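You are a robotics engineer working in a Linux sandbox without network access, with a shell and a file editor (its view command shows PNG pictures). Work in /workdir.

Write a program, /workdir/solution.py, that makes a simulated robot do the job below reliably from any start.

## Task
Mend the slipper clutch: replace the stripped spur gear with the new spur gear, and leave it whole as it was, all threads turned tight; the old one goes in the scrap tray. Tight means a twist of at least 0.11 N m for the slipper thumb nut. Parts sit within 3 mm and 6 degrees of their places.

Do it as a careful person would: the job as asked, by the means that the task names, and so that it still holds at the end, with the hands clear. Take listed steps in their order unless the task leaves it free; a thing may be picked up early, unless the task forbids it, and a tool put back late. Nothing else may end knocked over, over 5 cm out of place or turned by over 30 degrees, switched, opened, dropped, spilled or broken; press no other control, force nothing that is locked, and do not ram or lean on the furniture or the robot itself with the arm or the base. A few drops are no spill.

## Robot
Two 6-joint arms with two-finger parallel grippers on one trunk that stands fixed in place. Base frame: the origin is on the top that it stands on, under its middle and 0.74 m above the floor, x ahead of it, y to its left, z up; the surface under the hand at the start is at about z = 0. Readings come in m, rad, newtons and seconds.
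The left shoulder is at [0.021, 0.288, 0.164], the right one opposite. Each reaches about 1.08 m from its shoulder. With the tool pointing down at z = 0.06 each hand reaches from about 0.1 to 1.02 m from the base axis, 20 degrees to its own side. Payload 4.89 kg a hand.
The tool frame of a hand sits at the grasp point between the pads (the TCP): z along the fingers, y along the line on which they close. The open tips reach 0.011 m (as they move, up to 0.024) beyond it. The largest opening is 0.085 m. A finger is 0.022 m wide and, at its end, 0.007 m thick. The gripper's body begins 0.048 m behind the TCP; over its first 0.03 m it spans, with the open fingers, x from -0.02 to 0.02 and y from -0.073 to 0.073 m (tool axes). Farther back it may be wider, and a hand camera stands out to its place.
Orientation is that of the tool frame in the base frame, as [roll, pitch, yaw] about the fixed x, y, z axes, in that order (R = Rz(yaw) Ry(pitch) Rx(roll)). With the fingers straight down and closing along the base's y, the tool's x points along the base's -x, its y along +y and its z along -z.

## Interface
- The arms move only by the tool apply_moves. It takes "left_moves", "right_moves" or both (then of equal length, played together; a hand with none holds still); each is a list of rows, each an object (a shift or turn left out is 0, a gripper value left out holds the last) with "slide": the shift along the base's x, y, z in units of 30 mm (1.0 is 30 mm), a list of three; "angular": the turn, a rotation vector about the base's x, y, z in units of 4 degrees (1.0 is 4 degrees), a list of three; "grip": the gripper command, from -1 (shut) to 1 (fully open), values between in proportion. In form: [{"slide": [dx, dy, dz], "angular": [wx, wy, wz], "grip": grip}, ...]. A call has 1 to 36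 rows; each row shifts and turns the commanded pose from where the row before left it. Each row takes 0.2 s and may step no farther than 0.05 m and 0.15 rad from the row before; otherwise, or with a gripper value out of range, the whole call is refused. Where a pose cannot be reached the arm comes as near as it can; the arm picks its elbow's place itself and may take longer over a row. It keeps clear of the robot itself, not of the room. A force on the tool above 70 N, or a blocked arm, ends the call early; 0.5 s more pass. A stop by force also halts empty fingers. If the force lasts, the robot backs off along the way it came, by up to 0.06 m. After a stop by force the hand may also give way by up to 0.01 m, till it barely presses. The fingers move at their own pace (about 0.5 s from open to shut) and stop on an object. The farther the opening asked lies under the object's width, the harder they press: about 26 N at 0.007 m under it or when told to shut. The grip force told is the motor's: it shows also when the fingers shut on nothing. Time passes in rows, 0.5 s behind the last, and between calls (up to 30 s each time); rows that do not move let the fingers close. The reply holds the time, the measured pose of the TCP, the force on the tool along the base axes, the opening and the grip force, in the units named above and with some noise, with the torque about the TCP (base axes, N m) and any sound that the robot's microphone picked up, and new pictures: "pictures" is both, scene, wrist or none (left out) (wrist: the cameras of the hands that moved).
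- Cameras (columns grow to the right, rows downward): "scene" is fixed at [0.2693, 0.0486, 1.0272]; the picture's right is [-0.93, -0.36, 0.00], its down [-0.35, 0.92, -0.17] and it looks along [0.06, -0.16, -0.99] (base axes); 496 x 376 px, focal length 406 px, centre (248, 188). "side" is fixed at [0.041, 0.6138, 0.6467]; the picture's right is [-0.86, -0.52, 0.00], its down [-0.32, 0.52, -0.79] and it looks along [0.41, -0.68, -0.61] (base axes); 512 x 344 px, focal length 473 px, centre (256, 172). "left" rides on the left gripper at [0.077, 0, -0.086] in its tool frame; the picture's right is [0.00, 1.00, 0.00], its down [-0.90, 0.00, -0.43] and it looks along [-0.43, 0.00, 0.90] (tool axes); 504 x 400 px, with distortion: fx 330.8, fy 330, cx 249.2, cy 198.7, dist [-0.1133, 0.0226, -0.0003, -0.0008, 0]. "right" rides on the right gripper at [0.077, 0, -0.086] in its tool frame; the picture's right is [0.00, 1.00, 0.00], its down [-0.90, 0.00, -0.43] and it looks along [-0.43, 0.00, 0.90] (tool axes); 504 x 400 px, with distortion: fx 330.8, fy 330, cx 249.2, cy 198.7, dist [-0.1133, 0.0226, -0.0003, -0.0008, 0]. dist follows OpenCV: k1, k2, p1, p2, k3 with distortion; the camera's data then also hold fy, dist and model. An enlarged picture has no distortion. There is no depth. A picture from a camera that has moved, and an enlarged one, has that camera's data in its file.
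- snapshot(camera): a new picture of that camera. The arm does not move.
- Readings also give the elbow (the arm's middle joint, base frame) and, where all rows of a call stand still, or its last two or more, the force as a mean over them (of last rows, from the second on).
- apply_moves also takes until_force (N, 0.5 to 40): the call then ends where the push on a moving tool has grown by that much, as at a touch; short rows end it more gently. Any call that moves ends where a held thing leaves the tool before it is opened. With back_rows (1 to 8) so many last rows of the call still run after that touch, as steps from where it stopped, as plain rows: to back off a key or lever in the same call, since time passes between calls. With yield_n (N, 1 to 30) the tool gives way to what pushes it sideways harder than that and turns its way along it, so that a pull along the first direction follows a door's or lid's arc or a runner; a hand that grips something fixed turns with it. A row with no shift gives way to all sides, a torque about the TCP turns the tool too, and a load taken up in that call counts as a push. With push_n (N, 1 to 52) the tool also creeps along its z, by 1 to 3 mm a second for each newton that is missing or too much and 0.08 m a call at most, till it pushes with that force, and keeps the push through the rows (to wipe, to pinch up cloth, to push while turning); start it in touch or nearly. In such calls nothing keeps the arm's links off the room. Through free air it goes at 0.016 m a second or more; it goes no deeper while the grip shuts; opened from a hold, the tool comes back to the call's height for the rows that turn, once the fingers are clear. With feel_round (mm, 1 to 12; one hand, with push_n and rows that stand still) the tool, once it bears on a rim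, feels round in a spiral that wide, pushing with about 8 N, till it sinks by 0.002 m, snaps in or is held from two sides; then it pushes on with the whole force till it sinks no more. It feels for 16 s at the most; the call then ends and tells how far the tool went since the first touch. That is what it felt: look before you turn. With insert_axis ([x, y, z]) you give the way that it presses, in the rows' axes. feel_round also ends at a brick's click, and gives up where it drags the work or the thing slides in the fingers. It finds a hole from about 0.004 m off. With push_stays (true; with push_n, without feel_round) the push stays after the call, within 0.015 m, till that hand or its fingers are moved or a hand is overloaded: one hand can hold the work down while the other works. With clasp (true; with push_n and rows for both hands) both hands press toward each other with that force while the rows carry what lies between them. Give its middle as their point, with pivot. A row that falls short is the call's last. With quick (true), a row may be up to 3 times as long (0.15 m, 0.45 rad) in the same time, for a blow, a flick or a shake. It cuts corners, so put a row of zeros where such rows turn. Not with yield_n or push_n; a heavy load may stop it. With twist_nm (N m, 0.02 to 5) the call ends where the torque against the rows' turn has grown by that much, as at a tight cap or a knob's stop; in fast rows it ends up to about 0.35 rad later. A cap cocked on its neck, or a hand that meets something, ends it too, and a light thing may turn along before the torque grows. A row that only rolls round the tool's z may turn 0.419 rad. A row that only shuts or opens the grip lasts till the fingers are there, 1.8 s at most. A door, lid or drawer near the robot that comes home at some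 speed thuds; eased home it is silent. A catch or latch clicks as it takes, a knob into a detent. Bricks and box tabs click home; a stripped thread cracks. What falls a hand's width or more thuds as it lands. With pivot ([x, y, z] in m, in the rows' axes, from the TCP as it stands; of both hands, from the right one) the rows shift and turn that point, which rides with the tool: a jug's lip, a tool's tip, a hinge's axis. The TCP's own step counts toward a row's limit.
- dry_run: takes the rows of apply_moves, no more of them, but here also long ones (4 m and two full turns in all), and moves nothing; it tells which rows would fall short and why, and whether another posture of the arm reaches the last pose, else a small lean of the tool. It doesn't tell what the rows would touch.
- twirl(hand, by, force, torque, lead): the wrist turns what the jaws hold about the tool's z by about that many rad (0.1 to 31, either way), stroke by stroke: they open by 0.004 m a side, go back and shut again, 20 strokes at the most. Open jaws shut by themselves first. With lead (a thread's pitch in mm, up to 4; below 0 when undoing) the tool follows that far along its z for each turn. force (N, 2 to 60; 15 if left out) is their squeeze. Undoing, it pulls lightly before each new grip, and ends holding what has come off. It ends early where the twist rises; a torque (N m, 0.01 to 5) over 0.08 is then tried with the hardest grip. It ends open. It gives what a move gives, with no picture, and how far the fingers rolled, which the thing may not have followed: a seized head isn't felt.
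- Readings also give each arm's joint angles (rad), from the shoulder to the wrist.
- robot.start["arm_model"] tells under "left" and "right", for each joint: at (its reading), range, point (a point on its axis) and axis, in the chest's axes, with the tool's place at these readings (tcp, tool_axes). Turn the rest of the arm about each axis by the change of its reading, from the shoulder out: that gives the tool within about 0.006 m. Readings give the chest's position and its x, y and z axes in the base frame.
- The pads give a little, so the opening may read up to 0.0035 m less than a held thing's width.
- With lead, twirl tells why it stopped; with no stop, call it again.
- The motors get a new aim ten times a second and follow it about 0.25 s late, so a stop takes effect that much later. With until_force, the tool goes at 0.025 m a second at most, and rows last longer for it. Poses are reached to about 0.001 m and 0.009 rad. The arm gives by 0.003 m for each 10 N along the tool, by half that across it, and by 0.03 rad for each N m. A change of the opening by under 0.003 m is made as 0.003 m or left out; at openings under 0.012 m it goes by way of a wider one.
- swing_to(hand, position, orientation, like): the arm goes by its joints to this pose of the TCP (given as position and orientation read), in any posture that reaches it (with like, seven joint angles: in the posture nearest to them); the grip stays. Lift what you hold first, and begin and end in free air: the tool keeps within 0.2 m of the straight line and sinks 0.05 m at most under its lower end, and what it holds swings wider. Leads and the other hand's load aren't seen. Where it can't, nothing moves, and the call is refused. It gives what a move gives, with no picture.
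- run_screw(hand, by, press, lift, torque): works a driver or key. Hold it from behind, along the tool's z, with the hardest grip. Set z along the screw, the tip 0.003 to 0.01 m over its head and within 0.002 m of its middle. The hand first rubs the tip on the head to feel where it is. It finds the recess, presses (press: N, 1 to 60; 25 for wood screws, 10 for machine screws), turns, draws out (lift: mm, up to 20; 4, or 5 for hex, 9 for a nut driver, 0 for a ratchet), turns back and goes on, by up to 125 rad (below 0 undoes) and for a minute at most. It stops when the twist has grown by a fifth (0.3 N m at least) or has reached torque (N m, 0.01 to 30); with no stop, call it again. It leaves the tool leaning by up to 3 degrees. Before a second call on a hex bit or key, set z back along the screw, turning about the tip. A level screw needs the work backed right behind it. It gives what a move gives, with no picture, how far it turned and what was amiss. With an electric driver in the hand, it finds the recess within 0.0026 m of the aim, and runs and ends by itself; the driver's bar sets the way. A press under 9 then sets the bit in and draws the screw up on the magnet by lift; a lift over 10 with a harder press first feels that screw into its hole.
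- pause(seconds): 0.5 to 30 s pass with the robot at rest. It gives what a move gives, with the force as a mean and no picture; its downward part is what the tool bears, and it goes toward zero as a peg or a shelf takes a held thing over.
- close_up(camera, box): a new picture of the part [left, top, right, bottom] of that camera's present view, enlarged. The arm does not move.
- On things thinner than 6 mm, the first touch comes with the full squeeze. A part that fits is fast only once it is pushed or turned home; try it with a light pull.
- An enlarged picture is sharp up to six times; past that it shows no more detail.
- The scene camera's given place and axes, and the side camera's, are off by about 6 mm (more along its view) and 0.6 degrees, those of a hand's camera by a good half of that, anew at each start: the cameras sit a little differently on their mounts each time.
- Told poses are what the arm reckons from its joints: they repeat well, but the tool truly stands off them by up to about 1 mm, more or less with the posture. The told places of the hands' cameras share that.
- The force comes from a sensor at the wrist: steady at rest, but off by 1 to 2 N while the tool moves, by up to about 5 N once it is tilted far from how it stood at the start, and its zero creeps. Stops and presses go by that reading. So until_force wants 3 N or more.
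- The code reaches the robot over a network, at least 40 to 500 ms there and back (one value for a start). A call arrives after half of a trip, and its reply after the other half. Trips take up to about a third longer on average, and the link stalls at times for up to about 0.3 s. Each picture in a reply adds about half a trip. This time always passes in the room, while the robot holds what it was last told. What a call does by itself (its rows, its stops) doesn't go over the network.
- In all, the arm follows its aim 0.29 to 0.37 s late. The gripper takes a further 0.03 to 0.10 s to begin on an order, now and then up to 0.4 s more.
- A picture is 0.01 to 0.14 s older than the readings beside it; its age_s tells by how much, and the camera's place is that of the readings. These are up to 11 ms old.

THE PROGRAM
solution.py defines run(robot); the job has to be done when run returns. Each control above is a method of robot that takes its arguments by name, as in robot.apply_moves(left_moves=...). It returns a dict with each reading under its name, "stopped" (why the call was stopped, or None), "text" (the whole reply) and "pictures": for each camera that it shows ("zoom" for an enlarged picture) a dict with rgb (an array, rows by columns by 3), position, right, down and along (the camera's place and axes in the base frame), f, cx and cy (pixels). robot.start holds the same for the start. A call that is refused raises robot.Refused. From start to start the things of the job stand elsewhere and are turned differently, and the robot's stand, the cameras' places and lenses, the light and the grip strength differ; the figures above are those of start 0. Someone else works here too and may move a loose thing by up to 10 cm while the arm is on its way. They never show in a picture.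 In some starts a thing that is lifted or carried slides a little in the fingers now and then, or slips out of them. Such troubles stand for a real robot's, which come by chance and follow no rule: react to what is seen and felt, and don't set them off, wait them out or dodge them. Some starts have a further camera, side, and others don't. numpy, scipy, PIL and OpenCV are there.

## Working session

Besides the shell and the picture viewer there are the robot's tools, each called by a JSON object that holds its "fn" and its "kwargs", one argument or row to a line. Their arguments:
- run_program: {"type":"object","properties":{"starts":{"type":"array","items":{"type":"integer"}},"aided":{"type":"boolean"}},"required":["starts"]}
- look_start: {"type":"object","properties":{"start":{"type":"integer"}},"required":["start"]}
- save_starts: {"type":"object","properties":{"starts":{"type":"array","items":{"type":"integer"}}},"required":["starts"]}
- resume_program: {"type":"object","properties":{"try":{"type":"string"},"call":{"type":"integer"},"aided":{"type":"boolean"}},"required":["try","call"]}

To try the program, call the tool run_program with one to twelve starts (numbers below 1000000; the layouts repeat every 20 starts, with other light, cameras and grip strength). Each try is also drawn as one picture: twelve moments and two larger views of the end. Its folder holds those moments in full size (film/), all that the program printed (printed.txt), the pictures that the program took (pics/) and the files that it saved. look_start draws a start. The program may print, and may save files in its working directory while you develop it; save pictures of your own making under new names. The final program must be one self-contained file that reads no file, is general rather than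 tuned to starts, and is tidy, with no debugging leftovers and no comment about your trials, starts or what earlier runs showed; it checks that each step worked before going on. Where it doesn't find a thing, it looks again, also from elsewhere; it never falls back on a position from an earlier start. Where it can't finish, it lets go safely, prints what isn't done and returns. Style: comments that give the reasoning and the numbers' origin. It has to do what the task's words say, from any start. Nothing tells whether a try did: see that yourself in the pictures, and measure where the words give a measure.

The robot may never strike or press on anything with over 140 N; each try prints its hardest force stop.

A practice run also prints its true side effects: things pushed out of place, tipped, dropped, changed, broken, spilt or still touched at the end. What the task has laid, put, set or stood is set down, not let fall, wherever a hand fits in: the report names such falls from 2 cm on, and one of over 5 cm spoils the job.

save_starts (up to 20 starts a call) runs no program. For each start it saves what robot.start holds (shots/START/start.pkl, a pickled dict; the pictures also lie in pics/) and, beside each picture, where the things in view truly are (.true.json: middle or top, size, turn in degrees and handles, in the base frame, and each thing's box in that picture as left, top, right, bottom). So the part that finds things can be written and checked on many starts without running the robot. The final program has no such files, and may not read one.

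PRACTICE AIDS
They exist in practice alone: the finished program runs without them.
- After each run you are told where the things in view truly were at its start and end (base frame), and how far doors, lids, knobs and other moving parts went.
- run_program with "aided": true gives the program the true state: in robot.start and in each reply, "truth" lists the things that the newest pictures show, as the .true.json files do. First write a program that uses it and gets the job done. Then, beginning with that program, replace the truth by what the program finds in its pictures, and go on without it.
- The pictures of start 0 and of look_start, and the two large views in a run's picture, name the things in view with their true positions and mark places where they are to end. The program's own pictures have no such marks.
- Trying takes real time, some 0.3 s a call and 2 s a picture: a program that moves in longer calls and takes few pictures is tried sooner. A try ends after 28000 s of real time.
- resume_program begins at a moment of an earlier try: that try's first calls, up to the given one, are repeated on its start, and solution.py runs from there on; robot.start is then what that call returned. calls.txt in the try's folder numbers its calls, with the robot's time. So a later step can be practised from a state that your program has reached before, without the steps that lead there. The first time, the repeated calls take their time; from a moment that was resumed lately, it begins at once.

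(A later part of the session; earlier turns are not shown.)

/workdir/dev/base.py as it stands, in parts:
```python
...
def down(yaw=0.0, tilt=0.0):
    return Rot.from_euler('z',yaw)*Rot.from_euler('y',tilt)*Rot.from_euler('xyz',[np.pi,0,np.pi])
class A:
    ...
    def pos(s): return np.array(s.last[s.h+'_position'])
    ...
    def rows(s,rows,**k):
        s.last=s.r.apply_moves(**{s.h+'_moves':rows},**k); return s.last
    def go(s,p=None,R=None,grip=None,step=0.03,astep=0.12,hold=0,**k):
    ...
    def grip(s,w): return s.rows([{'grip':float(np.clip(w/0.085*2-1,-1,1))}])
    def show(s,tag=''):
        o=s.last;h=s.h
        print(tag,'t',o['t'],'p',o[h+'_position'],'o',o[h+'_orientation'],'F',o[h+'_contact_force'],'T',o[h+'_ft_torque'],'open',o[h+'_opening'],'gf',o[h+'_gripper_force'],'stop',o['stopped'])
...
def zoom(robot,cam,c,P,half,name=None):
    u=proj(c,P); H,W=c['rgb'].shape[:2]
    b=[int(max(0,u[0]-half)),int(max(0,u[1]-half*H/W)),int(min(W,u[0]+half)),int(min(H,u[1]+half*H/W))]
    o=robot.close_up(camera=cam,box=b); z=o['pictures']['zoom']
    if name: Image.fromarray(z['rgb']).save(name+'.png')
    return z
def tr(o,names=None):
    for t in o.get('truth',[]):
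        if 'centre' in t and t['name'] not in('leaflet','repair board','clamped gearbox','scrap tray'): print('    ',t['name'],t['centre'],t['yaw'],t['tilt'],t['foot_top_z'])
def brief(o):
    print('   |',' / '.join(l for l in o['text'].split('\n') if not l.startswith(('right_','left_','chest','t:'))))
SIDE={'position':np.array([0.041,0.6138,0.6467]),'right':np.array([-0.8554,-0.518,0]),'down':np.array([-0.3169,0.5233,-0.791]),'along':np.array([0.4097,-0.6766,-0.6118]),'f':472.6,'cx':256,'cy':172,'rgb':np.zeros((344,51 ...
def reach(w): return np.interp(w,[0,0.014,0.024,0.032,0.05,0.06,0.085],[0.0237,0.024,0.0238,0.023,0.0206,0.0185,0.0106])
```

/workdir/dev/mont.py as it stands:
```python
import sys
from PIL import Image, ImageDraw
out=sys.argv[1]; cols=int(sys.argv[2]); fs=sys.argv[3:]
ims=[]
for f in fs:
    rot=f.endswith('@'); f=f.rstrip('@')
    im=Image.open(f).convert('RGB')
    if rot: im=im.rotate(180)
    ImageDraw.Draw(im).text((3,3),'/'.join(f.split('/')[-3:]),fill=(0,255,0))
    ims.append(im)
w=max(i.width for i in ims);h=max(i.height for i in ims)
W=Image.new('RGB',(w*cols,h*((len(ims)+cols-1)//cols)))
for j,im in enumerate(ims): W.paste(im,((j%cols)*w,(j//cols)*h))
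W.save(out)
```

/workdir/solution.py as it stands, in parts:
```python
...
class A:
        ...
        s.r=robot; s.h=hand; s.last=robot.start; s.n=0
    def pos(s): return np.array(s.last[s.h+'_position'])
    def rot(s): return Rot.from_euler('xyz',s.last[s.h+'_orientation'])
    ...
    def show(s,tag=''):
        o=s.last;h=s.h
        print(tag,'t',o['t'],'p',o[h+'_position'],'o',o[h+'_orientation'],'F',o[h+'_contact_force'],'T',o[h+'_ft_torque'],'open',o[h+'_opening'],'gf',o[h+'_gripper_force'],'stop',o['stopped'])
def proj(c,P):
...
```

```bash
cd /workdir; R=runs/007_start0; grep -v '^    ' $R/printed.txt | cut -c1-200; python3 dev/mont.py /tmp/a.png 4 $(ls $R/pics/*.png | grep -v 000_ | grep zoom | tail -12)
```

```text
 t 416.9 p [0.2624, 0.1172, 0.038] o [-3.138, -0.002, 1.567] F [-0.3, -0.2, 0.2] T [0.02, -0.03, 0.03] open 0.0652 gf 0.1 stop None
grip t 418.7 p [0.2624, 0.1171, 0.0381] o [-3.138, -0.002, 1.571] F [-0.1, 0.0, 0.1] T [0.01, 0.01, 0.02] open 0.0508 gf 25.5 stop None
lift t 420.9 p [0.2624, 0.1178, 0.1648] o [-3.138, -0.002, 1.571] F [0.1, 0.1, -0.7] T [-0.01, 0.03, -0.01] open 0.0508 gf 25.8 stop None
above t 424.4 p [0.262, -0.0172, 0.1493] o [3.14, -0.002, 1.573] F [0.1, -0.2, -0.1] T [0.01, 0.04, 0.01] open 0.0508 gf 25.4 stop None
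down1 t 428.8 p [0.2622, -0.0171, 0.1333] o [3.14, -0.002, 1.573] F [-0.3, 0.1, 0.0] T [-0.02, -0.02, 0.01] open 0.0508 gf 25.4 stop None
down2 t 433.1 p [0.2617, -0.0183, 0.1033] o [3.14, -0.002, 1.573] F [0.0, 0.5, 1.2] T [-0.03, 0.03, 0.03] open 0.0508 gf 26.2 stop stopped in row 17 (left hand): the force on the tool changed by as mu
grip t 443.3 p [0.2004, 0.1704, 0.0342] o [3.141, 0.002, 1.571] F [0.1, -0.1, -0.2] T [0.0, 0.03, 0.01] open 0.0 gf 21.0 stop None
lift t 445.5 p [0.2, 0.1704, 0.1652] o [3.14, 0.002, 1.571] F [0.0, -0.2, -0.6] T [0.02, 0.03, -0.01] open 0.0 gf 21.1 stop None
above t 449.4 p [0.2615, -0.0179, 0.1514] o [3.141, 0.002, 1.571] F [-0.1, -0.2, -0.1] T [0.02, 0.01, 0.01] open 0.0 gf 20.8 stop None
down1 t 452.2 p [0.2617, -0.0176, 0.1451] o [3.141, 0.0, 1.571] F [0.5, -0.1, 0.6] T [-0.01, 0.08, 0.01] open 0.0 gf 16.4 stop stopped in row 9 (left hand): the force on the tool changed by as much as
down2 t 453.4 p [0.2617, -0.0176, 0.1451] o [3.141, 0.0, 1.571] F [0.5, 0.1, 0.7] T [-0.05, 0.07, 0.01] open 0.0 gf 16.5 stop stopped in row 3 (left hand): the force on the tool changed by as much as 
grip t 462.8 p [0.3211, 0.1717, 0.035] o [3.141, 0.002, 1.571] F [0.1, 0.2, -0.2] T [-0.03, 0.03, 0.0] open 0.0136 gf 25.3 stop None
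lift t 464.9 p [0.3208, 0.1718, 0.1654] o [3.141, 0.002, 1.571] F [0.2, 0.0, -0.7] T [0.0, 0.05, -0.02] open 0.0136 gf 25.5 stop None
above t 468.9 p [0.2621, -0.0179, 0.1532] o [-3.138, -0.007, 1.571] F [-0.1, 0.2, 0.2] T [-0.04, 0.0, 0.01] open 0.0136 gf 26.1 stop None
down1 t 473.3 p [0.2622, -0.0185, 0.1385] o [-3.138, -0.007, 1.571] F [0.2, -0.1, 0.1] T [0.02, 0.06, 0.0] open 0.0136 gf 25.8 stop None
down2 t 475.9 p [0.2624, -0.0182, 0.1223] o [-3.138, -0.007, 1.571] F [0.1, 0.2, 0.3] T [-0.04, 0.04, 0.01] open 0.0136 gf 25.9 stop None
grip t 484.9 p [0.3195, 0.0804, 0.0366] o [3.138, -0.005, 1.571] F [0.1, 0.2, 0.3] T [-0.04, 0.04, 0.01] open 0.024 gf 26.1 stop None
lift t 487.0 p [0.3196, 0.0808, 0.1646] o [3.138, -0.005, 1.571] F [0.1, -0.1, -0.6] T [0.01, 0.03, -0.02] open 0.024 gf 25.8 stop None
above t 490.3 p [0.2617, -0.0177, 0.1548] o [3.141, 0.0, 1.571] F [-0.4, 0.0, 0.3] T [0.01, -0.04, 0.0] open 0.024 gf 25.8 stop None
down1 t 494.1 p [0.2615, -0.0174, 0.1442] o [3.141, 0.0, 1.571] F [0.3, 0.7, 0.1] T [-0.03, 0.06, 0.0] open 0.024 gf 25.5 stop stopped in row 14 (left hand): the force on the tool changed by as much a
twirl t 533.7 p [0.2616, -0.0178, 0.1425] o [-3.138, 0.0, 1.997] F [0.4, 0.0, -0.4] T [0.0, 0.08, 0.0] open 0.036 gf 0.1 stop None
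   | fingers rolled: 9.006 / strokes: 5
```

```bash
cd /workdir; grep -n ' 43[3-9]\.' runs/007_start0/calls.txt; cat dev/base.py > solution.py; cat >> solution.py <<'EOF'
def run(robot):
    S=np.array([0.262,-0.018,0.1]); c=SIDE
    a=A(robot,'left'); a.last=robot.pause(seconds=0.5); a.show()
    R=down(-np.pi/2)
    def pic(P,half=60,side=True):
        o=robot.snapshot(camera='left'); tr(o); zoom(robot,'left',o['pictures']['left'],P,half)
        if side: zoom(robot,'side',c,P,40)
    def where(n):
        o=robot.snapshot(camera='left')
        return [np.array(t['centre']) for t in o['truth'] if t['name']==n][0]
    for name,w,h,z0,dz,xy in [('slipper plate',0.032,0.009,0.089,0.0015,[0.2,0.17]),('slipper spring',0.014,0.014,0.098,0.002,[0.321,0.171]),('slipper thumb nut',0.024,0.014,0.112,0.004,[0.32,0.08])]:
        a.go([*xy,0.16],R); a.grip(w+0.014); P=where(name)
        while 1:
            a.go([*P[:2],0.1],R); print(where(name)); a.go([*P[:2],0.06],R,hold=2); Q=where(name); print(Q)
            if np.linalg.norm(P-Q)<0.002: break
            P=Q
        a.go([*P[:2],0.009+dz+reach(w)],R,hold=2)
        a.grip(0); a.show('grip'); a.go(a.pos()*[1,1,0]+[0,0,0.165],step=0.02);a.show('lift')
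        if a.last['stopped']: pic(a.pos()-[0,0,0.1]); return
        off=dz+reach(w)
        a.go([*S[:2],0.165],R,hold=2)
        if a.last['stopped']: pic(a.pos()-[0,0,0.1]); return
        a.go([*S[:2],0.127+off],R,hold=2); a.show('above'); pic([*S[:2],0.13],100)
        if 'nut' in name: break
        a.go([*S[:2],0.112+off],step=0.001,until_force=5); a.show('down1'); 
        a.go([*S[:2],z0+off-0.002],step=0.002,until_force=5); a.show('down2'); pic([*S[:2],0.09],100)
        a.grip(w+0.01); a.go([*S[:2],0.16],R); 
    a.go([*S[:2],0.110+off],step=0.001,until_force=5); a.show('down1'); pic([*S[:2],0.12],100)
    for i in range(6):
        o=robot.twirl(hand='left',by=31,lead=0.8,torque=0.15); a.last=o; a.show('twirl'); brief(o);pic([*S[:2],0.12],100)
        if o['stopped']: break
    a.grip(0)
    for i in range(60):
        a.rows([{'angular':[0,0,-0.5]}]); o=a.last
        print(i,o['left_orientation'][2],o['left_ft_torque'],o['left_contact_force'],[t['yaw'] for t in robot.snapshot(camera='left')['truth'] if 'nut' in t['name']] if i%6==0 else ''); 
        if 'sound' in o['text'] or o['stopped']: brief(o)
EOF
```

```text
195:195 433.1 s apply_moves
196:196 433.2 s snapshot
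197:197 433.3 s close_up
198:198 433.5 s close_up
199:199 434.7 s apply_moves
200:200 435.9 s apply_moves
201:201 438.0 s apply_moves
202:202 439.2 s apply_moves
203:203 439.3 s snapshot
```

{"fn": "resume_program", "kwargs": {
  "try": "007_start0",
  "call": 200,
  "aided": true
}}

```text
start 0: the program ran to its end; ended at 740 s after 151 calls; force stops 0; side effects: spur nut is still touched; picture: runs/008_start0/film.png
truly, at the start (base frame, m): new spur gear middle [0.262, 0.117, 0.02], turned -90.0 degrees; slipper plate middle [0.262, -0.018, 0.093], turned -90.0 degrees; slipper spring middle [0.262, -0.018, 0.105], turned -90.0 degrees; slipper thumb nut middle [0.262, -0.018, 0.119], turned -90.0 degrees; stripped spur gear middle [0.262, -0.018, 0.085], turned -90.0 degrees; scrap tray top [0.262, -0.178, 0.013], turned -90.0 degrees; leaflet middle [0.517, 0.057, 0.133], turned -88.0 degrees; scrap tray middle [0.262, -0.178, 0.018], turned -90.0 degrees; clamped gearbox middle [0.254, -0.022, 0.065], turned -90.0 degrees
truly, at the end (base frame, m): new spur gear middle [0.262, -0.019, 0.085], turned -91.0 degrees; slipper plate middle [0.262, -0.018, 0.093], turned -78.0 degrees; slipper spring middle [0.263, -0.019, 0.105], turned -91.0 degrees; slipper thumb nut middle [0.262, -0.018, 0.119], turned -63.0 degrees; stripped spur gear middle [0.263, -0.179, 0.016], turned 0.0 degrees; scrap tray top [0.262, -0.178, 0.013], turned -90.0 degrees; clamped gearbox middle [0.254, -0.022, 0.065], turned -91.0 degrees; repair board middle [0.262, -0.018, 0.012], turned -90.0 degrees; scrap tray middle [0.262, -0.178, 0.018], turned -90.0 degrees; leaflet middle [0.517, 0.057, 0.133], turned -88.0 degrees
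2 [-0.04, -0.04, 0.23] [-0.3, -0.4, 0.1] 
9 1.902 [-0.01, -0.03, 0.19] [-0.8, -0.2, 0.1] 
10 1.864 [0.01, 0.01, 0.25] [0.0, -0.5, -0.2] 
11 1.832 [-0.02, -0.06, 0.18] [-0.9, 0.0, -0.1] 
12 1.794 [-0.02, -0.05, 0.18] [-0.1, -0.2, 0.3] [-55.0]
13 1.763 [0.02, -0.06, 0.13] [0.1, -0.2, 0.1] 
14 1.726 [0.03, -0.02, 0.19] [-0.4, -0.4, 0.2] 
15 1.691 [-0.01, 0.0, 0.17] [-0.5, 0.1, 0.4] 
16 1.658 [-0.01, 0.11, 0.15] [0.2, -0.3, -0.1] 
17 1.621 [-0.02, 0.03, 0.14] [-0.5, 0.0, 0.2] 
18 1.586 [-0.01, -0.07, 0.12] [-0.6, -0.1, -0.3] [-57.0]
19 1.55 [-0.01, -0.06, 0.07] [-0.5, 0.0, 0.1] 
20 1.513 [-0.04, 0.1, 0.03] [0.2, 0.0, 0.1] 
21 1.476 [0.01, -0.01, 0.05] [-0.2, -0.4, 0.2] 
22 1.44 [-0.02, -0.01, -0.02] [-0.4, 0.0, -0.1] 
23 1.407 [-0.03, 0.0, 0.04] [-0.4, -0.1, -0.1] 
24 1.373 [-0.04, 0.0, 0.09] [-0.7, 0.2, 0.3] [-57.0]
25 1.344 [0.02, 0.05, 0.16] [-0.4, 0.2, 0.6] 
26 1.311 [0.01, 0.0, 0.18] [0.0, -0.5, -0.1] 
27 1.269 [0.02, 0.06, 0.24] [-0.5, 0.4, 0.6] 
28 1.239 [-0.02, 0.02, 0.21] [-0.2, -0.2, -0.1] 
29 1.199 [-0.03, -0.02, 0.21] [-0.2, -0.3, 0.0] 
30 1.168 [0.0, 0.09, 0.16] [-0.3, -0.1, -0.3] [-59.0]
31 1.136 [-0.01, 0.01, 0.16] [-0.3, 0.4, 0.5] 
32 1.094 [-0.02, 0.04, 0.16] [-0.3, 0.4, 0.4] 
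33 1.061 [-0.04, 0.0, 0.14] [-0.2, 0.3, 0.2] 
34 1.026 [0.05, 0.03, 0.09] [-0.2, -0.2, 0.7] 
35 0.993 [0.0, -0.01, 0.1] [-0.5, 0.8, 0.3] 
36 0.951 [0.01, 0.05, 0.07] [-0.3, 0.0, -0.2] [-60.0]
37 0.916 [0.03, 0.0, 0.06] [-0.6, 0.0, 0.4] 
38 0.883 [-0.01, 0.01, 0.03] [-0.4, 0.0, -0.2] 
39 0.846 [-0.04, 0.03, 0.02] [-0.1, 0.2, 0.1] 
40 0.813 [0.0, -0.04, 0.08] [-0.6, 0.0, -0.3] 
41 0.782 [-0.04, 0.02, 0.13] [-0.1, 0.3, 0.5] 
42 0.75 [0.0, 0.05, 0.15] [-1.5, 2.9, 0.3] [-60.0]
43 0.716 [0.0, 0.03, 0.18] [-2.2, 2.3, 0.1] 
44 0.681 [0.08, 0.04, 0.13] [0.2, -0.1, -0.1] 
45 0.641 [-0.03, -0.02, 0.2] [-1.0, -0.1, 0.4] 
46 0.609 [0.03, 0.06, 0.18] [-2.4, 3.0, 0.2] 
47 0.572 [-0.05, 0.0, 0.13] [-3.2, 0.0, 0.1] 
48 0.541 [-0.07, 0.0, 0.14] [-2.5, 4.0, -0.1] [-62.0]
49 0.503 [0.01, 0.0, 0.14] [-0.8, -0.1, -0.2] 
50 0.471 [0.03, -0.02, 0.1] [0.2, -0.4, 0.0] 
51 0.429 [-0.05, 0.05, 0.08] [-2.6, -0.9, -0.1] 
52 0.396 [0.08, 0.04, 0.09] [-1.9, 3.1, 0.2] 
53 0.361 [0.0, 0.09, 0.04] [-3.0, 0.4, -0.2] 
54 0.325 [0.06, -0.01, 0.03] [0.1, -1.1, -0.1] [-63.0]
55 0.289 [0.02, -0.03, -0.01] [-1.8, 3.0, -0.2] 
56 0.255 [-0.05, -0.01, 0.04] [-0.5, 0.4, -0.1] 
57 0.223 [0.04, 0.01, 0.1] [-1.8, 3.7, -0.2] 
58 0.19 [-0.04, 0.01, 0.15] [-1.0, 0.3, -0.4] 
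59 0.155 [0.06, -0.01, 0.15] [-0.8, 0.1, -0.1]
```

```bash
cd /workdir; R=runs/008_start0; grep -v '^    ' $R/printed.txt | cut -c1-200 | head -75; grep 'thumb' $R/printed.txt | tail -5
```

```text
 t 436.9 p [0.2615, -0.0175, 0.1594] o [3.14, -0.002, 1.572] F [0.3, -0.3, -0.4] T [0.04, 0.05, -0.01] open 0.0612 gf 0.0 stop None
[0.2   0.17  0.014]
[0.196 0.081 0.014]
[0.196 0.081 0.014]
[0.196 0.081 0.014]
grip t 450.3 p [0.1962, 0.0805, 0.0332] o [-3.135, -0.002, 1.574] F [0.2, 0.2, 0.4] T [-0.04, 0.02, 0.01] open 0.0316 gf 25.4 stop None
lift t 452.4 p [0.1958, 0.0811, 0.1645] o [-3.135, -0.002, 1.574] F [0.3, 0.1, -0.6] T [-0.03, 0.06, -0.02] open 0.0316 gf 25.5 stop None
above t 455.7 p [0.2614, -0.0178, 0.1514] o [3.14, -0.002, 1.567] F [0.3, 0.3, -0.1] T [-0.04, 0.06, 0.02] open 0.0316 gf 25.6 stop None
down1 t 460.0 p [0.2617, -0.0182, 0.1368] o [3.14, -0.002, 1.567] F [0.0, -0.1, 0.2] T [0.01, 0.02, 0.01] open 0.0316 gf 25.6 stop None
down2 t 461.6 p [0.2617, -0.0182, 0.1325] o [3.14, -0.002, 1.567] F [0.2, -0.7, -0.5] T [0.0, 0.03, -0.01] open 0.0316 gf 25.6 stop stopped in row 5 (left hand): the force on the tool changed by as mu
[0.321 0.171 0.016]
[0.321 0.171 0.016]
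grip t 473.4 p [0.3212, 0.1712, 0.035] o [3.136, 0.003, 1.566] F [-0.1, -0.3, 0.2] T [0.04, 0.01, 0.01] open 0.0136 gf 25.9 stop None
lift t 475.5 p [0.3208, 0.1713, 0.1649] o [3.136, 0.003, 1.566] F [-0.2, 0.0, -0.3] T [-0.01, 0.0, -0.02] open 0.0136 gf 25.7 stop None
above t 479.5 p [0.262, -0.0182, 0.1537] o [-3.142, 0.002, 1.576] F [0.2, 0.0, 0.1] T [0.0, 0.05, 0.02] open 0.0136 gf 25.8 stop None
down1 t 483.9 p [0.2619, -0.0183, 0.1369] o [-3.142, 0.002, 1.576] F [0.3, 0.2, -0.2] T [-0.03, 0.07, 0.01] open 0.0136 gf 25.7 stop None
down2 t 486.4 p [0.2621, -0.0183, 0.1236] o [-3.142, 0.002, 1.576] F [0.3, 0.1, 0.9] T [-0.02, 0.06, 0.01] open 0.0136 gf 25.8 stop stopped in row 8 (left hand): the force on the tool changed by as mu
[0.32  0.08  0.016]
[0.32  0.08  0.016]
grip t 497.6 p [0.3199, 0.0801, 0.0373] o [3.141, -0.004, 1.574] F [0.0, 0.0, 2.5] T [0.02, 0.06, 0.0] open 0.024 gf 25.2 stop None
lift t 499.8 p [0.3196, 0.0801, 0.1643] o [3.141, -0.006, 1.574] F [-0.3, 0.2, -0.5] T [-0.03, -0.02, -0.02] open 0.024 gf 25.9 stop None
above t 503.1 p [0.2619, -0.0175, 0.155] o [3.139, 0.003, 1.574] F [0.2, 0.1, -0.2] T [-0.02, 0.05, 0.0] open 0.024 gf 25.8 stop None
down1 t 506.2 p [0.262, -0.0178, 0.1486] o [3.141, 0.002, 1.574] F [-0.6, 1.2, -0.8] T [0.03, 0.04, 0.01] open 0.024 gf 26.4 stop stopped in row 10 (left hand): the force on the tool changed by as muc
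twirl t 570.3 p [0.2619, -0.0181, 0.1471] o [-3.128, 0.01, -0.339] F [0.0, 0.2, -0.4] T [-0.03, 0.03, -0.01] open 0.036 gf 0.0 stop None
   | fingers rolled: 17.628 / strokes: 7
twirl t 632.6 p [0.2617, -0.0179, 0.1435] o [-3.127, 0.0, -0.335] F [0.0, 0.1, -0.2] T [-0.01, 0.02, -0.01] open 0.036 gf 0.1 stop None
   | fingers rolled: 15.708 / strokes: 6
twirl t 677.3 p [0.2619, -0.0181, 0.1419] o [3.129, -0.012, 2.243] F [-0.5, 0.1, 0.1] T [-0.03, -0.06, -0.01] open 0.0364 gf 0.1 stop the twist at the wrist rose to the torque asked for
   | fingers rolled: 6.301 / strokes: 5 / stopped: the twist at the wrist rose to the torque asked for
0 2.211 [-0.04, -0.04, 0.11] [-0.3, -0.1, -0.2] [-38.0]
1 2.178 [-0.05, -0.04, 0.15] [-0.4, -0.1, 0.0] 
2 2.145 [-0.03, 0.02, 0.12] [-0.3, 0.2, 0.4] 
3 2.11 [0.01, -0.02, 0.15] [0.1, -0.2, 0.2] 
4 2.075 [-0.07, -0.07, 0.17] [-0.6, 0.1, 0.3] 
5 2.04 [0.02, -0.03, 0.17] [-0.2, 0.1, 0.3] 
6 2.007 [0.0, -0.07, 0.17] [-0.4, -0.2, -0.1] [-48.0]
7 1.972 [0.0, 0.05, 0.2] [-0.8, -0.6, 0.4] 
8 1.932 [-0.04, -0.04, 0.23] [-0.3, -0.4, 0.1] 
9 1.902 [-0.01, -0.03, 0.19] [-0.8, -0.2, 0.1] 
10 1.864 [0.01, 0.01, 0.25] [0.0, -0.5, -0.2] 
11 1.832 [-0.02, -0.06, 0.18] [-0.9, 0.0, -0.1] 
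12 1.794 [-0.02, -0.05, 0.18] [-0.1, -0.2, 0.3] [-55.0]
13 1.763 [0.02, -0.06, 0.13] [0.1, -0.2, 0.1] 
14 1.726 [0.03, -0.02, 0.19] [-0.4, -0.4, 0.2] 
15 1.691 [-0.01, 0.0, 0.17] [-0.5, 0.1, 0.4] 
16 1.658 [-0.01, 0.11, 0.15] [0.2, -0.3, -0.1] 
17 1.621 [-0.02, 0.03, 0.14] [-0.5, 0.0, 0.2] 
18 1.586 [-0.01, -0.07, 0.12] [-0.6, -0.1, -0.3] [-57.0]
19 1.55 [-0.01, -0.06, 0.07] [-0.5, 0.0, 0.1] 
20 1.513 [-0.04, 0.1, 0.03] [0.2, 0.0, 0.1] 
21 1.476 [0.01, -0.01, 0.05] [-0.2, -0.4, 0.2] 
22 1.44 [-0.02, -0.01, -0.02] [-0.4, 0.0, -0.1] 
23 1.407 [-0.03, 0.0, 0.04] [-0.4, -0.1, -0.1] 
24 1.373 [-0.04, 0.0, 0.09] [-0.7, 0.2, 0.3] [-57.0]
25 1.344 [0.02, 0.05, 0.16] [-0.4, 0.2, 0.6] 
26 1.311 [0.01, 0.0, 0.18] [0.0, -0.5, -0.1] 
27 1.269 [0.02, 0.06, 0.24] [-0.5, 0.4, 0.6] 
28 1.239 [-0.02, 0.02, 0.21] [-0.2, -0.2, -0.1] 
29 1.199 [-0.03, -0.02, 0.21] [-0.2, -0.3, 0.0] 
30 1.168 [0.0, 0.09, 0.16] [-0.3, -0.1, -0.3] [-59.0]
31 1.136 [-0.01, 0.01, 0.16] [-0.3, 0.4, 0.5] 
32 1.094 [-0.02, 0.04, 0.16] [-0.3, 0.4, 0.4] 
33 1.061 [-0.04, 0.0, 0.14] [-0.2, 0.3, 0.2] 
34 1.026 [0.05, 0.03, 0.09] [-0.2, -0.2, 0.7] 
35 0.993 [0.0, -0.01, 0.1] [-0.5, 0.8, 0.3] 
36 0.951 [0.01, 0.05, 0.07] [-0.3, 0.0, -0.2] [-60.0]
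37 0.916 [0.03, 0.0, 0.06] [-0.6, 0.0, 0.4] 
38 0.883 [-0.01, 0.01, 0.03] [-0.4, 0.0, -0.2] 
39 0.846 [-0.04, 0.03, 0.02] [-0.1, 0.2, 0.1] 
40 0.813 [0.0, -0.04, 0.08] [-0.6, 0.0, -0.3] 
41 0.782 [-0.04, 0.02, 0.13] [-0.1, 0.3, 0.5] 
42 0.75 [0.0, 0.05, 0.15] [-1.5, 2.9, 0.3] [-60.0]
43 0.716 [0.0, 0.03, 0.18] [-2.2, 2.3, 0.1] 
44 0.681 [0.08, 0.04, 0.13] [0.2, -0.1, -0.1] 
45 0.641 [-0.03, -0.02, 0.2] [-1.0, -0.1, 0.4] 
     slipper thumb nut [0.262, -0.019, 0.134] 92.0 0 [0.127, 0.141]
     slipper thumb nut [0.262, -0.019, 0.127] 92.0 0 [0.12, 0.135]
     slipper thumb nut [0.262, -0.018, 0.122] 162.0 0 [0.115, 0.129]
     slipper thumb nut [0.262, -0.018, 0.12] -18.0 0 [0.113, 0.127]
     slipper thumb nut [0.262, -0.018, 0.119] -37.0 0 [0.112, 0.126]
```

```bash
cd /workdir; cat > dev/skel.py <<'EOF'
import numpy as np, cv2, pickle, time
from scipy.spatial.transform import Rotation as Rot
def down(yaw=0.0, tilt=0.0):
    return Rot.from_euler('z',yaw)*Rot.from_euler('y',tilt)*Rot.from_euler('xyz',[np.pi,0,np.pi])
def reach(w): return np.interp(w,[0,0.014,0.024,0.032,0.05,0.06,0.085],[0.0237,0.024,0.0238,0.023,0.0206,0.0185,0.0106])
def proj(c,P):
    d=np.array(P)-c['position']; x=d@c['right']/(d@c['along']); y=d@c['down']/(d@c['along'])
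    if 'dist' in c:
        k1,k2,p1,p2,k3=c['dist']; r=x*x+y*y; g=1+k1*r+k2*r*r+k3*r**3
        x,y=x*g+2*p1*x*y+p2*(r+2*x*x),y*g+p1*(r+2*y*y)+2*p2*x*y
    return np.array([c['cx']+c['f']*x,c['cy']+c.get('fy',c['f'])*y])
class A:
    def __init__(s,robot,hand):
        s.r=robot; s.h=hand; s.last=robot.start; s.sync()
    def pos(s): return np.array(s.last[s.h+'_position'])
    def rot(s): return Rot.from_euler('xyz',s.last[s.h+'_orientation'])
    def sync(s): s.p=s.pos(); s.R=s.rot()
    def rows(s,rows,**k):
        s.last=s.r.apply_moves(**{s.h+'_moves':rows},**k)
        ex=[l for l in s.last['text'].split('\n') if not l.startswith(('right_','left_','chest','t:','left joints','right joints','stopped'))]
        if ex: print('   TEXT',ex)
        return s.last
    def mk(s,p,R,step,astep):
        d=np.array(p)-s.p; w=(R*s.R.inv()).as_rotvec()
        n=int(max(1,np.ceil(np.linalg.norm(d)/step),np.ceil(np.linalg.norm(w)/astep)))
        return [{'slide':list(d/n/0.03),'angular':list(w/n/np.radians(4))}]*n
    def go(s,p=None,R=None,step=0.03,astep=0.14,**k):
        p=s.p if p is None else np.array(p,float); R=s.R if R is None else R
        rows=s.mk(p,R,step,astep)
        while rows:
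            o=s.rows(rows[:36],**k); rows=rows[36:]
            if o['stopped']: break
        s.p,s.R=p,R
        if o['stopped']:
            s.sync()
            if 'as much as was asked' not in o['stopped']: print('STOP',o['t'],s.pos(),o['stopped'])
        elif np.linalg.norm(s.pos()-p)>0.003: print('SHORT',p,s.pos()); s.sync()
        return o['stopped']
    def fine(s,p):
        for i in range(4):
            e=np.array(p)-s.pos()
            if np.linalg.norm(e[:2])<0.00035: break
            s.rows([{'slide':list(0.7*e/0.03)}])
    def dry(s,p,R):
        o=s.r.dry_run(**{s.h+'_moves':s.mk(p,R,1,3.2)}); return o
    def grip(s,w): return s.rows([{'grip':float(np.clip(w/0.085*2-1,-1,1))}])
    def show(s,tag=''):
        o=s.last;h=s.h
        print(tag,'t',o['t'],'p',o[h+'_position'],'F',o[h+'_contact_force'],'T',o[h+'_ft_torque'],'open',o[h+'_opening'],'gf',o[h+'_gripper_force'],'stop',str(o['stopped'])[:30])
NAMES={'nut':'slipper thumb nut','spring':'slipper spring','plate':'slipper plate','old':'stripped spur gear','new':'new spur gear','tray':'scrap tray'}
DIM={'nut':(0.024,0.014,0.112,0.002),'spring':(0.014,0.014,0.098,0.001),'plate':(0.032,0.009,0.089,0.001),'old':(0.051,0.008,0.081,0.0),'new':(0.051,0.008,0.081,-0.002)}
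def run(robot):
    LOG=[]
    try: job(robot,LOG)
    finally: pickle.dump(LOG,open('log.pkl','wb'))
def job(robot,LOG):
    T={}
    def upd(o):
        for t in o.get('truth',[]):
            if 'centre' in t:
                n=t['name']
                if n in T and np.linalg.norm(np.array(T[n]['centre'])-t['centre'])>0.004 and n!=NAMES.get(held[0]): print('MOVED',o['t'],n,T[n]['centre'],t['centre'],t['yaw'],t['tilt'],'hand',a.pos())
                T[n]=t
    held=[None]
    a=A(robot,'left'); b=A(robot,'right'); upd(robot.start)
    def C(n): return np.array(T[NAMES[n]]['centre'])
    def look(tag,n=None,P=None,size=None,full=True):
        o=robot.snapshot(camera='left'); upd(o); c=o['pictures']['left']; z=None
        if n or P is not None:
            if P is None: P=C(n)
            size=size or DIM[n][0]/2+0.010
            u=proj(c,P); half=max(42,size*c['f']/((P-c['position'])@c['along'])*1.26)
            bx=[int(max(0,u[0]-half)),int(max(0,u[1]-half*.79)),int(min(504,u[0]+half)),int(min(400,u[1]+half*.79))]
            if bx[2]-bx[0]>20 and bx[3]-bx[1]>20: z=robot.close_up(camera='left',box=bx)['pictures']['zoom']
        LOG.append(dict(tag=tag,n=n,full=c,zoom=z,truth=dict(T),p=a.pos(),R=a.rot().as_matrix(),open=a.last['left_opening']))
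        if held[0]:
            t=T[NAMES[held[0]]]; print('  inhand',tag,held[0],np.round(a.rot().inv().apply(C(held[0])-a.pos())*1000,1),'tilt',t['tilt'],'open',a.last['left_opening'])
    b.go(b.p*[1,1,0]+[0,0,0.52],step=0.045); b.go([0.47,-0.28,0.52],step=0.045)
    a.go(a.p*[1,1,0]+[0,0,0.38],step=0.045)
    S=C('new')*[1,1,0]-[0,0.135,0]; U=np.array([0,0,1.])
    R=down(-np.pi/2)
    a.go(S+[0.04,0,0.31],down(0,0.2),step=0.045); look('over')
    a.grip(0.05)
    a.go(S+0.21*U,R); look('cal','nut')
    a.go(S+0.21*U,down(0.3)); look('cal','nut')
    a.go(S+0.16*U,down(0.3)); look('cal','nut')
    a.go(S+0.16*U,down(-0.9)); look('cal','nut')
    a.go(S+0.16*U,down(-2.9)); look('cal','nut')
    a.go(S+0.18*U+[0.03,0.02,0],R); look('cal','nut')
    a.go(S+0.18*U+[-0.02,-0.02,0],R); look('cal','nut')
    a.go(S+0.16*U,R); a.grip(0); a.go(S+0.145*U,step=0.001,until_force=3); a.show('touchtop'); a.go(S+0.16*U); a.grip(0.036)
    a.go(S+(0.114+reach(0.024))*U,R); look('at','nut')
    for i in range(5):
        a.last=o=robot.twirl(hand='left',by=-31,lead=-0.8); a.sync(); a.show('twirl %s'%o['fingers rolled'])
        if o['stopped']: break
    held[0]='nut'; a.grip(0); look('held','nut')
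    def carry(n,xy,R):
        for p,r in [(a.p*[1,1,0]+0.165*U,a.R),(np.array([*xy,0.165]),R)]:
            if abs((r*a.R.inv()).magnitude())>2.5: a.go(R=down(0.0))
            st=a.go(p,r); look('carry',n)
            if st or a.last['left_opening']<0.005:
                robot.pause(seconds=1); look('dropped',n); t=T[NAMES[n]]; print('DROP',n,t['centre'],np.round(C(n)-S,3),t['tilt'],t['yaw']); held[0]=None
                return False
        return True
    def put(n,xy,z,R):
        if not carry(n,xy,R): return False
        zz=z+DIM[n][3]+reach(DIM[n][0])
        a.go([*xy,zz+0.012]); look('low',n)
        a.go([*xy,zz-0.004],step=0.001,until_force=3); a.show('set '+n)
        a.grip(DIM[n][0]+(0.005 if n=='old' else 0.012)); a.go([*xy,0.075]); look('put',n); held[0]=None; a.go([*xy,0.165]); return True
    def pick(n,R):
        w,h,z0,dz=DIM[n]
        a.grip(w+0.014)
        for k in range(6):
            P=C(n); 
            if T[NAMES[n]]['tilt']>8:
                print('TILTED',n,T[NAMES[n]])
                for y in (0,-1.5,-3): a.go([*P[:2],0.165],down(y)); look('tilted',n)
                return False
            a.go(a.p*[1,1,0]+0.165*U); a.go([*P[:2],0.165],R); look('high',n)
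            if np.linalg.norm(C(n)-P)>0.002: continue
            zg=P[2]-h/2+dz+reach(w)
            if P[2]<0.05:
                a.go([*P[:2],zg+0.035]); look('hover',n)
                if np.linalg.norm(C(n)-P)>0.002: continue
                zg=max(zg,0.01+reach(w))
            a.go([*P[:2],zg]); look('at',n)
            if np.linalg.norm(C(n)-P)>0.002: continue
            a.grip(0); held[0]=n; look('held',n); return True
    spots={'nut':S+[0.062,0.10,0],'spring':S+[0.06,0.185,0],'plate':S+[-0.055,0.185,0]}
    if not put('nut',spots['nut'][:2],0.009,R) and C('nut')[2]>0.05: return
    for n in ('spring','plate'):
        T.setdefault(NAMES[n],{'centre':[*S[:2],0.105],'tilt':0})
        if not pick(n,R): return
        if not put(n,spots[n][:2],0.009,R) and C(n)[2]>0.05: return
    for k in range(3):
        if not pick('old',R): return
        P=C('tray')
        if k==0:
          for y in (0,-np.pi+0.01):
            a.go(S+0.165*U)
            print('DRY',y,a.dry(P*[1,1,0]+0.033*U,down(y))['text'][:400])
        if put('old',P[:2],0.012,down(0)): break
    a.go(S+0.165*U,R); look('hub',P=S+0.09*U,size=0.03)
    for n in ('new','plate','spring','nut'):
        w,h,z0,dz=DIM[n]
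        for k in range(3):
            if not pick(n,R): return
            if carry(n,S[:2],R): break
        off=dz+reach(w)
        Rn=down(-np.pi/2+0.065) if n=='new' else R
        a.go(S+0.20*U,Rn); look('stack',P=S+(z0+0.004)*U,size=0.03)
        a.go(S+(0.126+off)*U); a.fine(a.p); look('above',n)
        a.go(S+(z0+off-0.002)*U,step=0.001,until_force=5); a.show('insert '+n+' %.4f'%(a.pos()[2]-off-z0)); look('in',n)
        if n=='nut': break
        a.grip(w+0.01); a.go(S+0.165*U,R); look('done',n); held[0]=None
    for i in range(6):
        a.last=o=robot.twirl(hand='left',by=31,lead=0.8,torque=0.15); a.sync(); a.show('twirl %s'%o['fingers rolled']); look('tw','nut')
        if o['stopped']: break
    a.go(S+0.2*U); look('end','nut')
EOF
cp dev/skel.py solution.py
```

```text
(no output)
```

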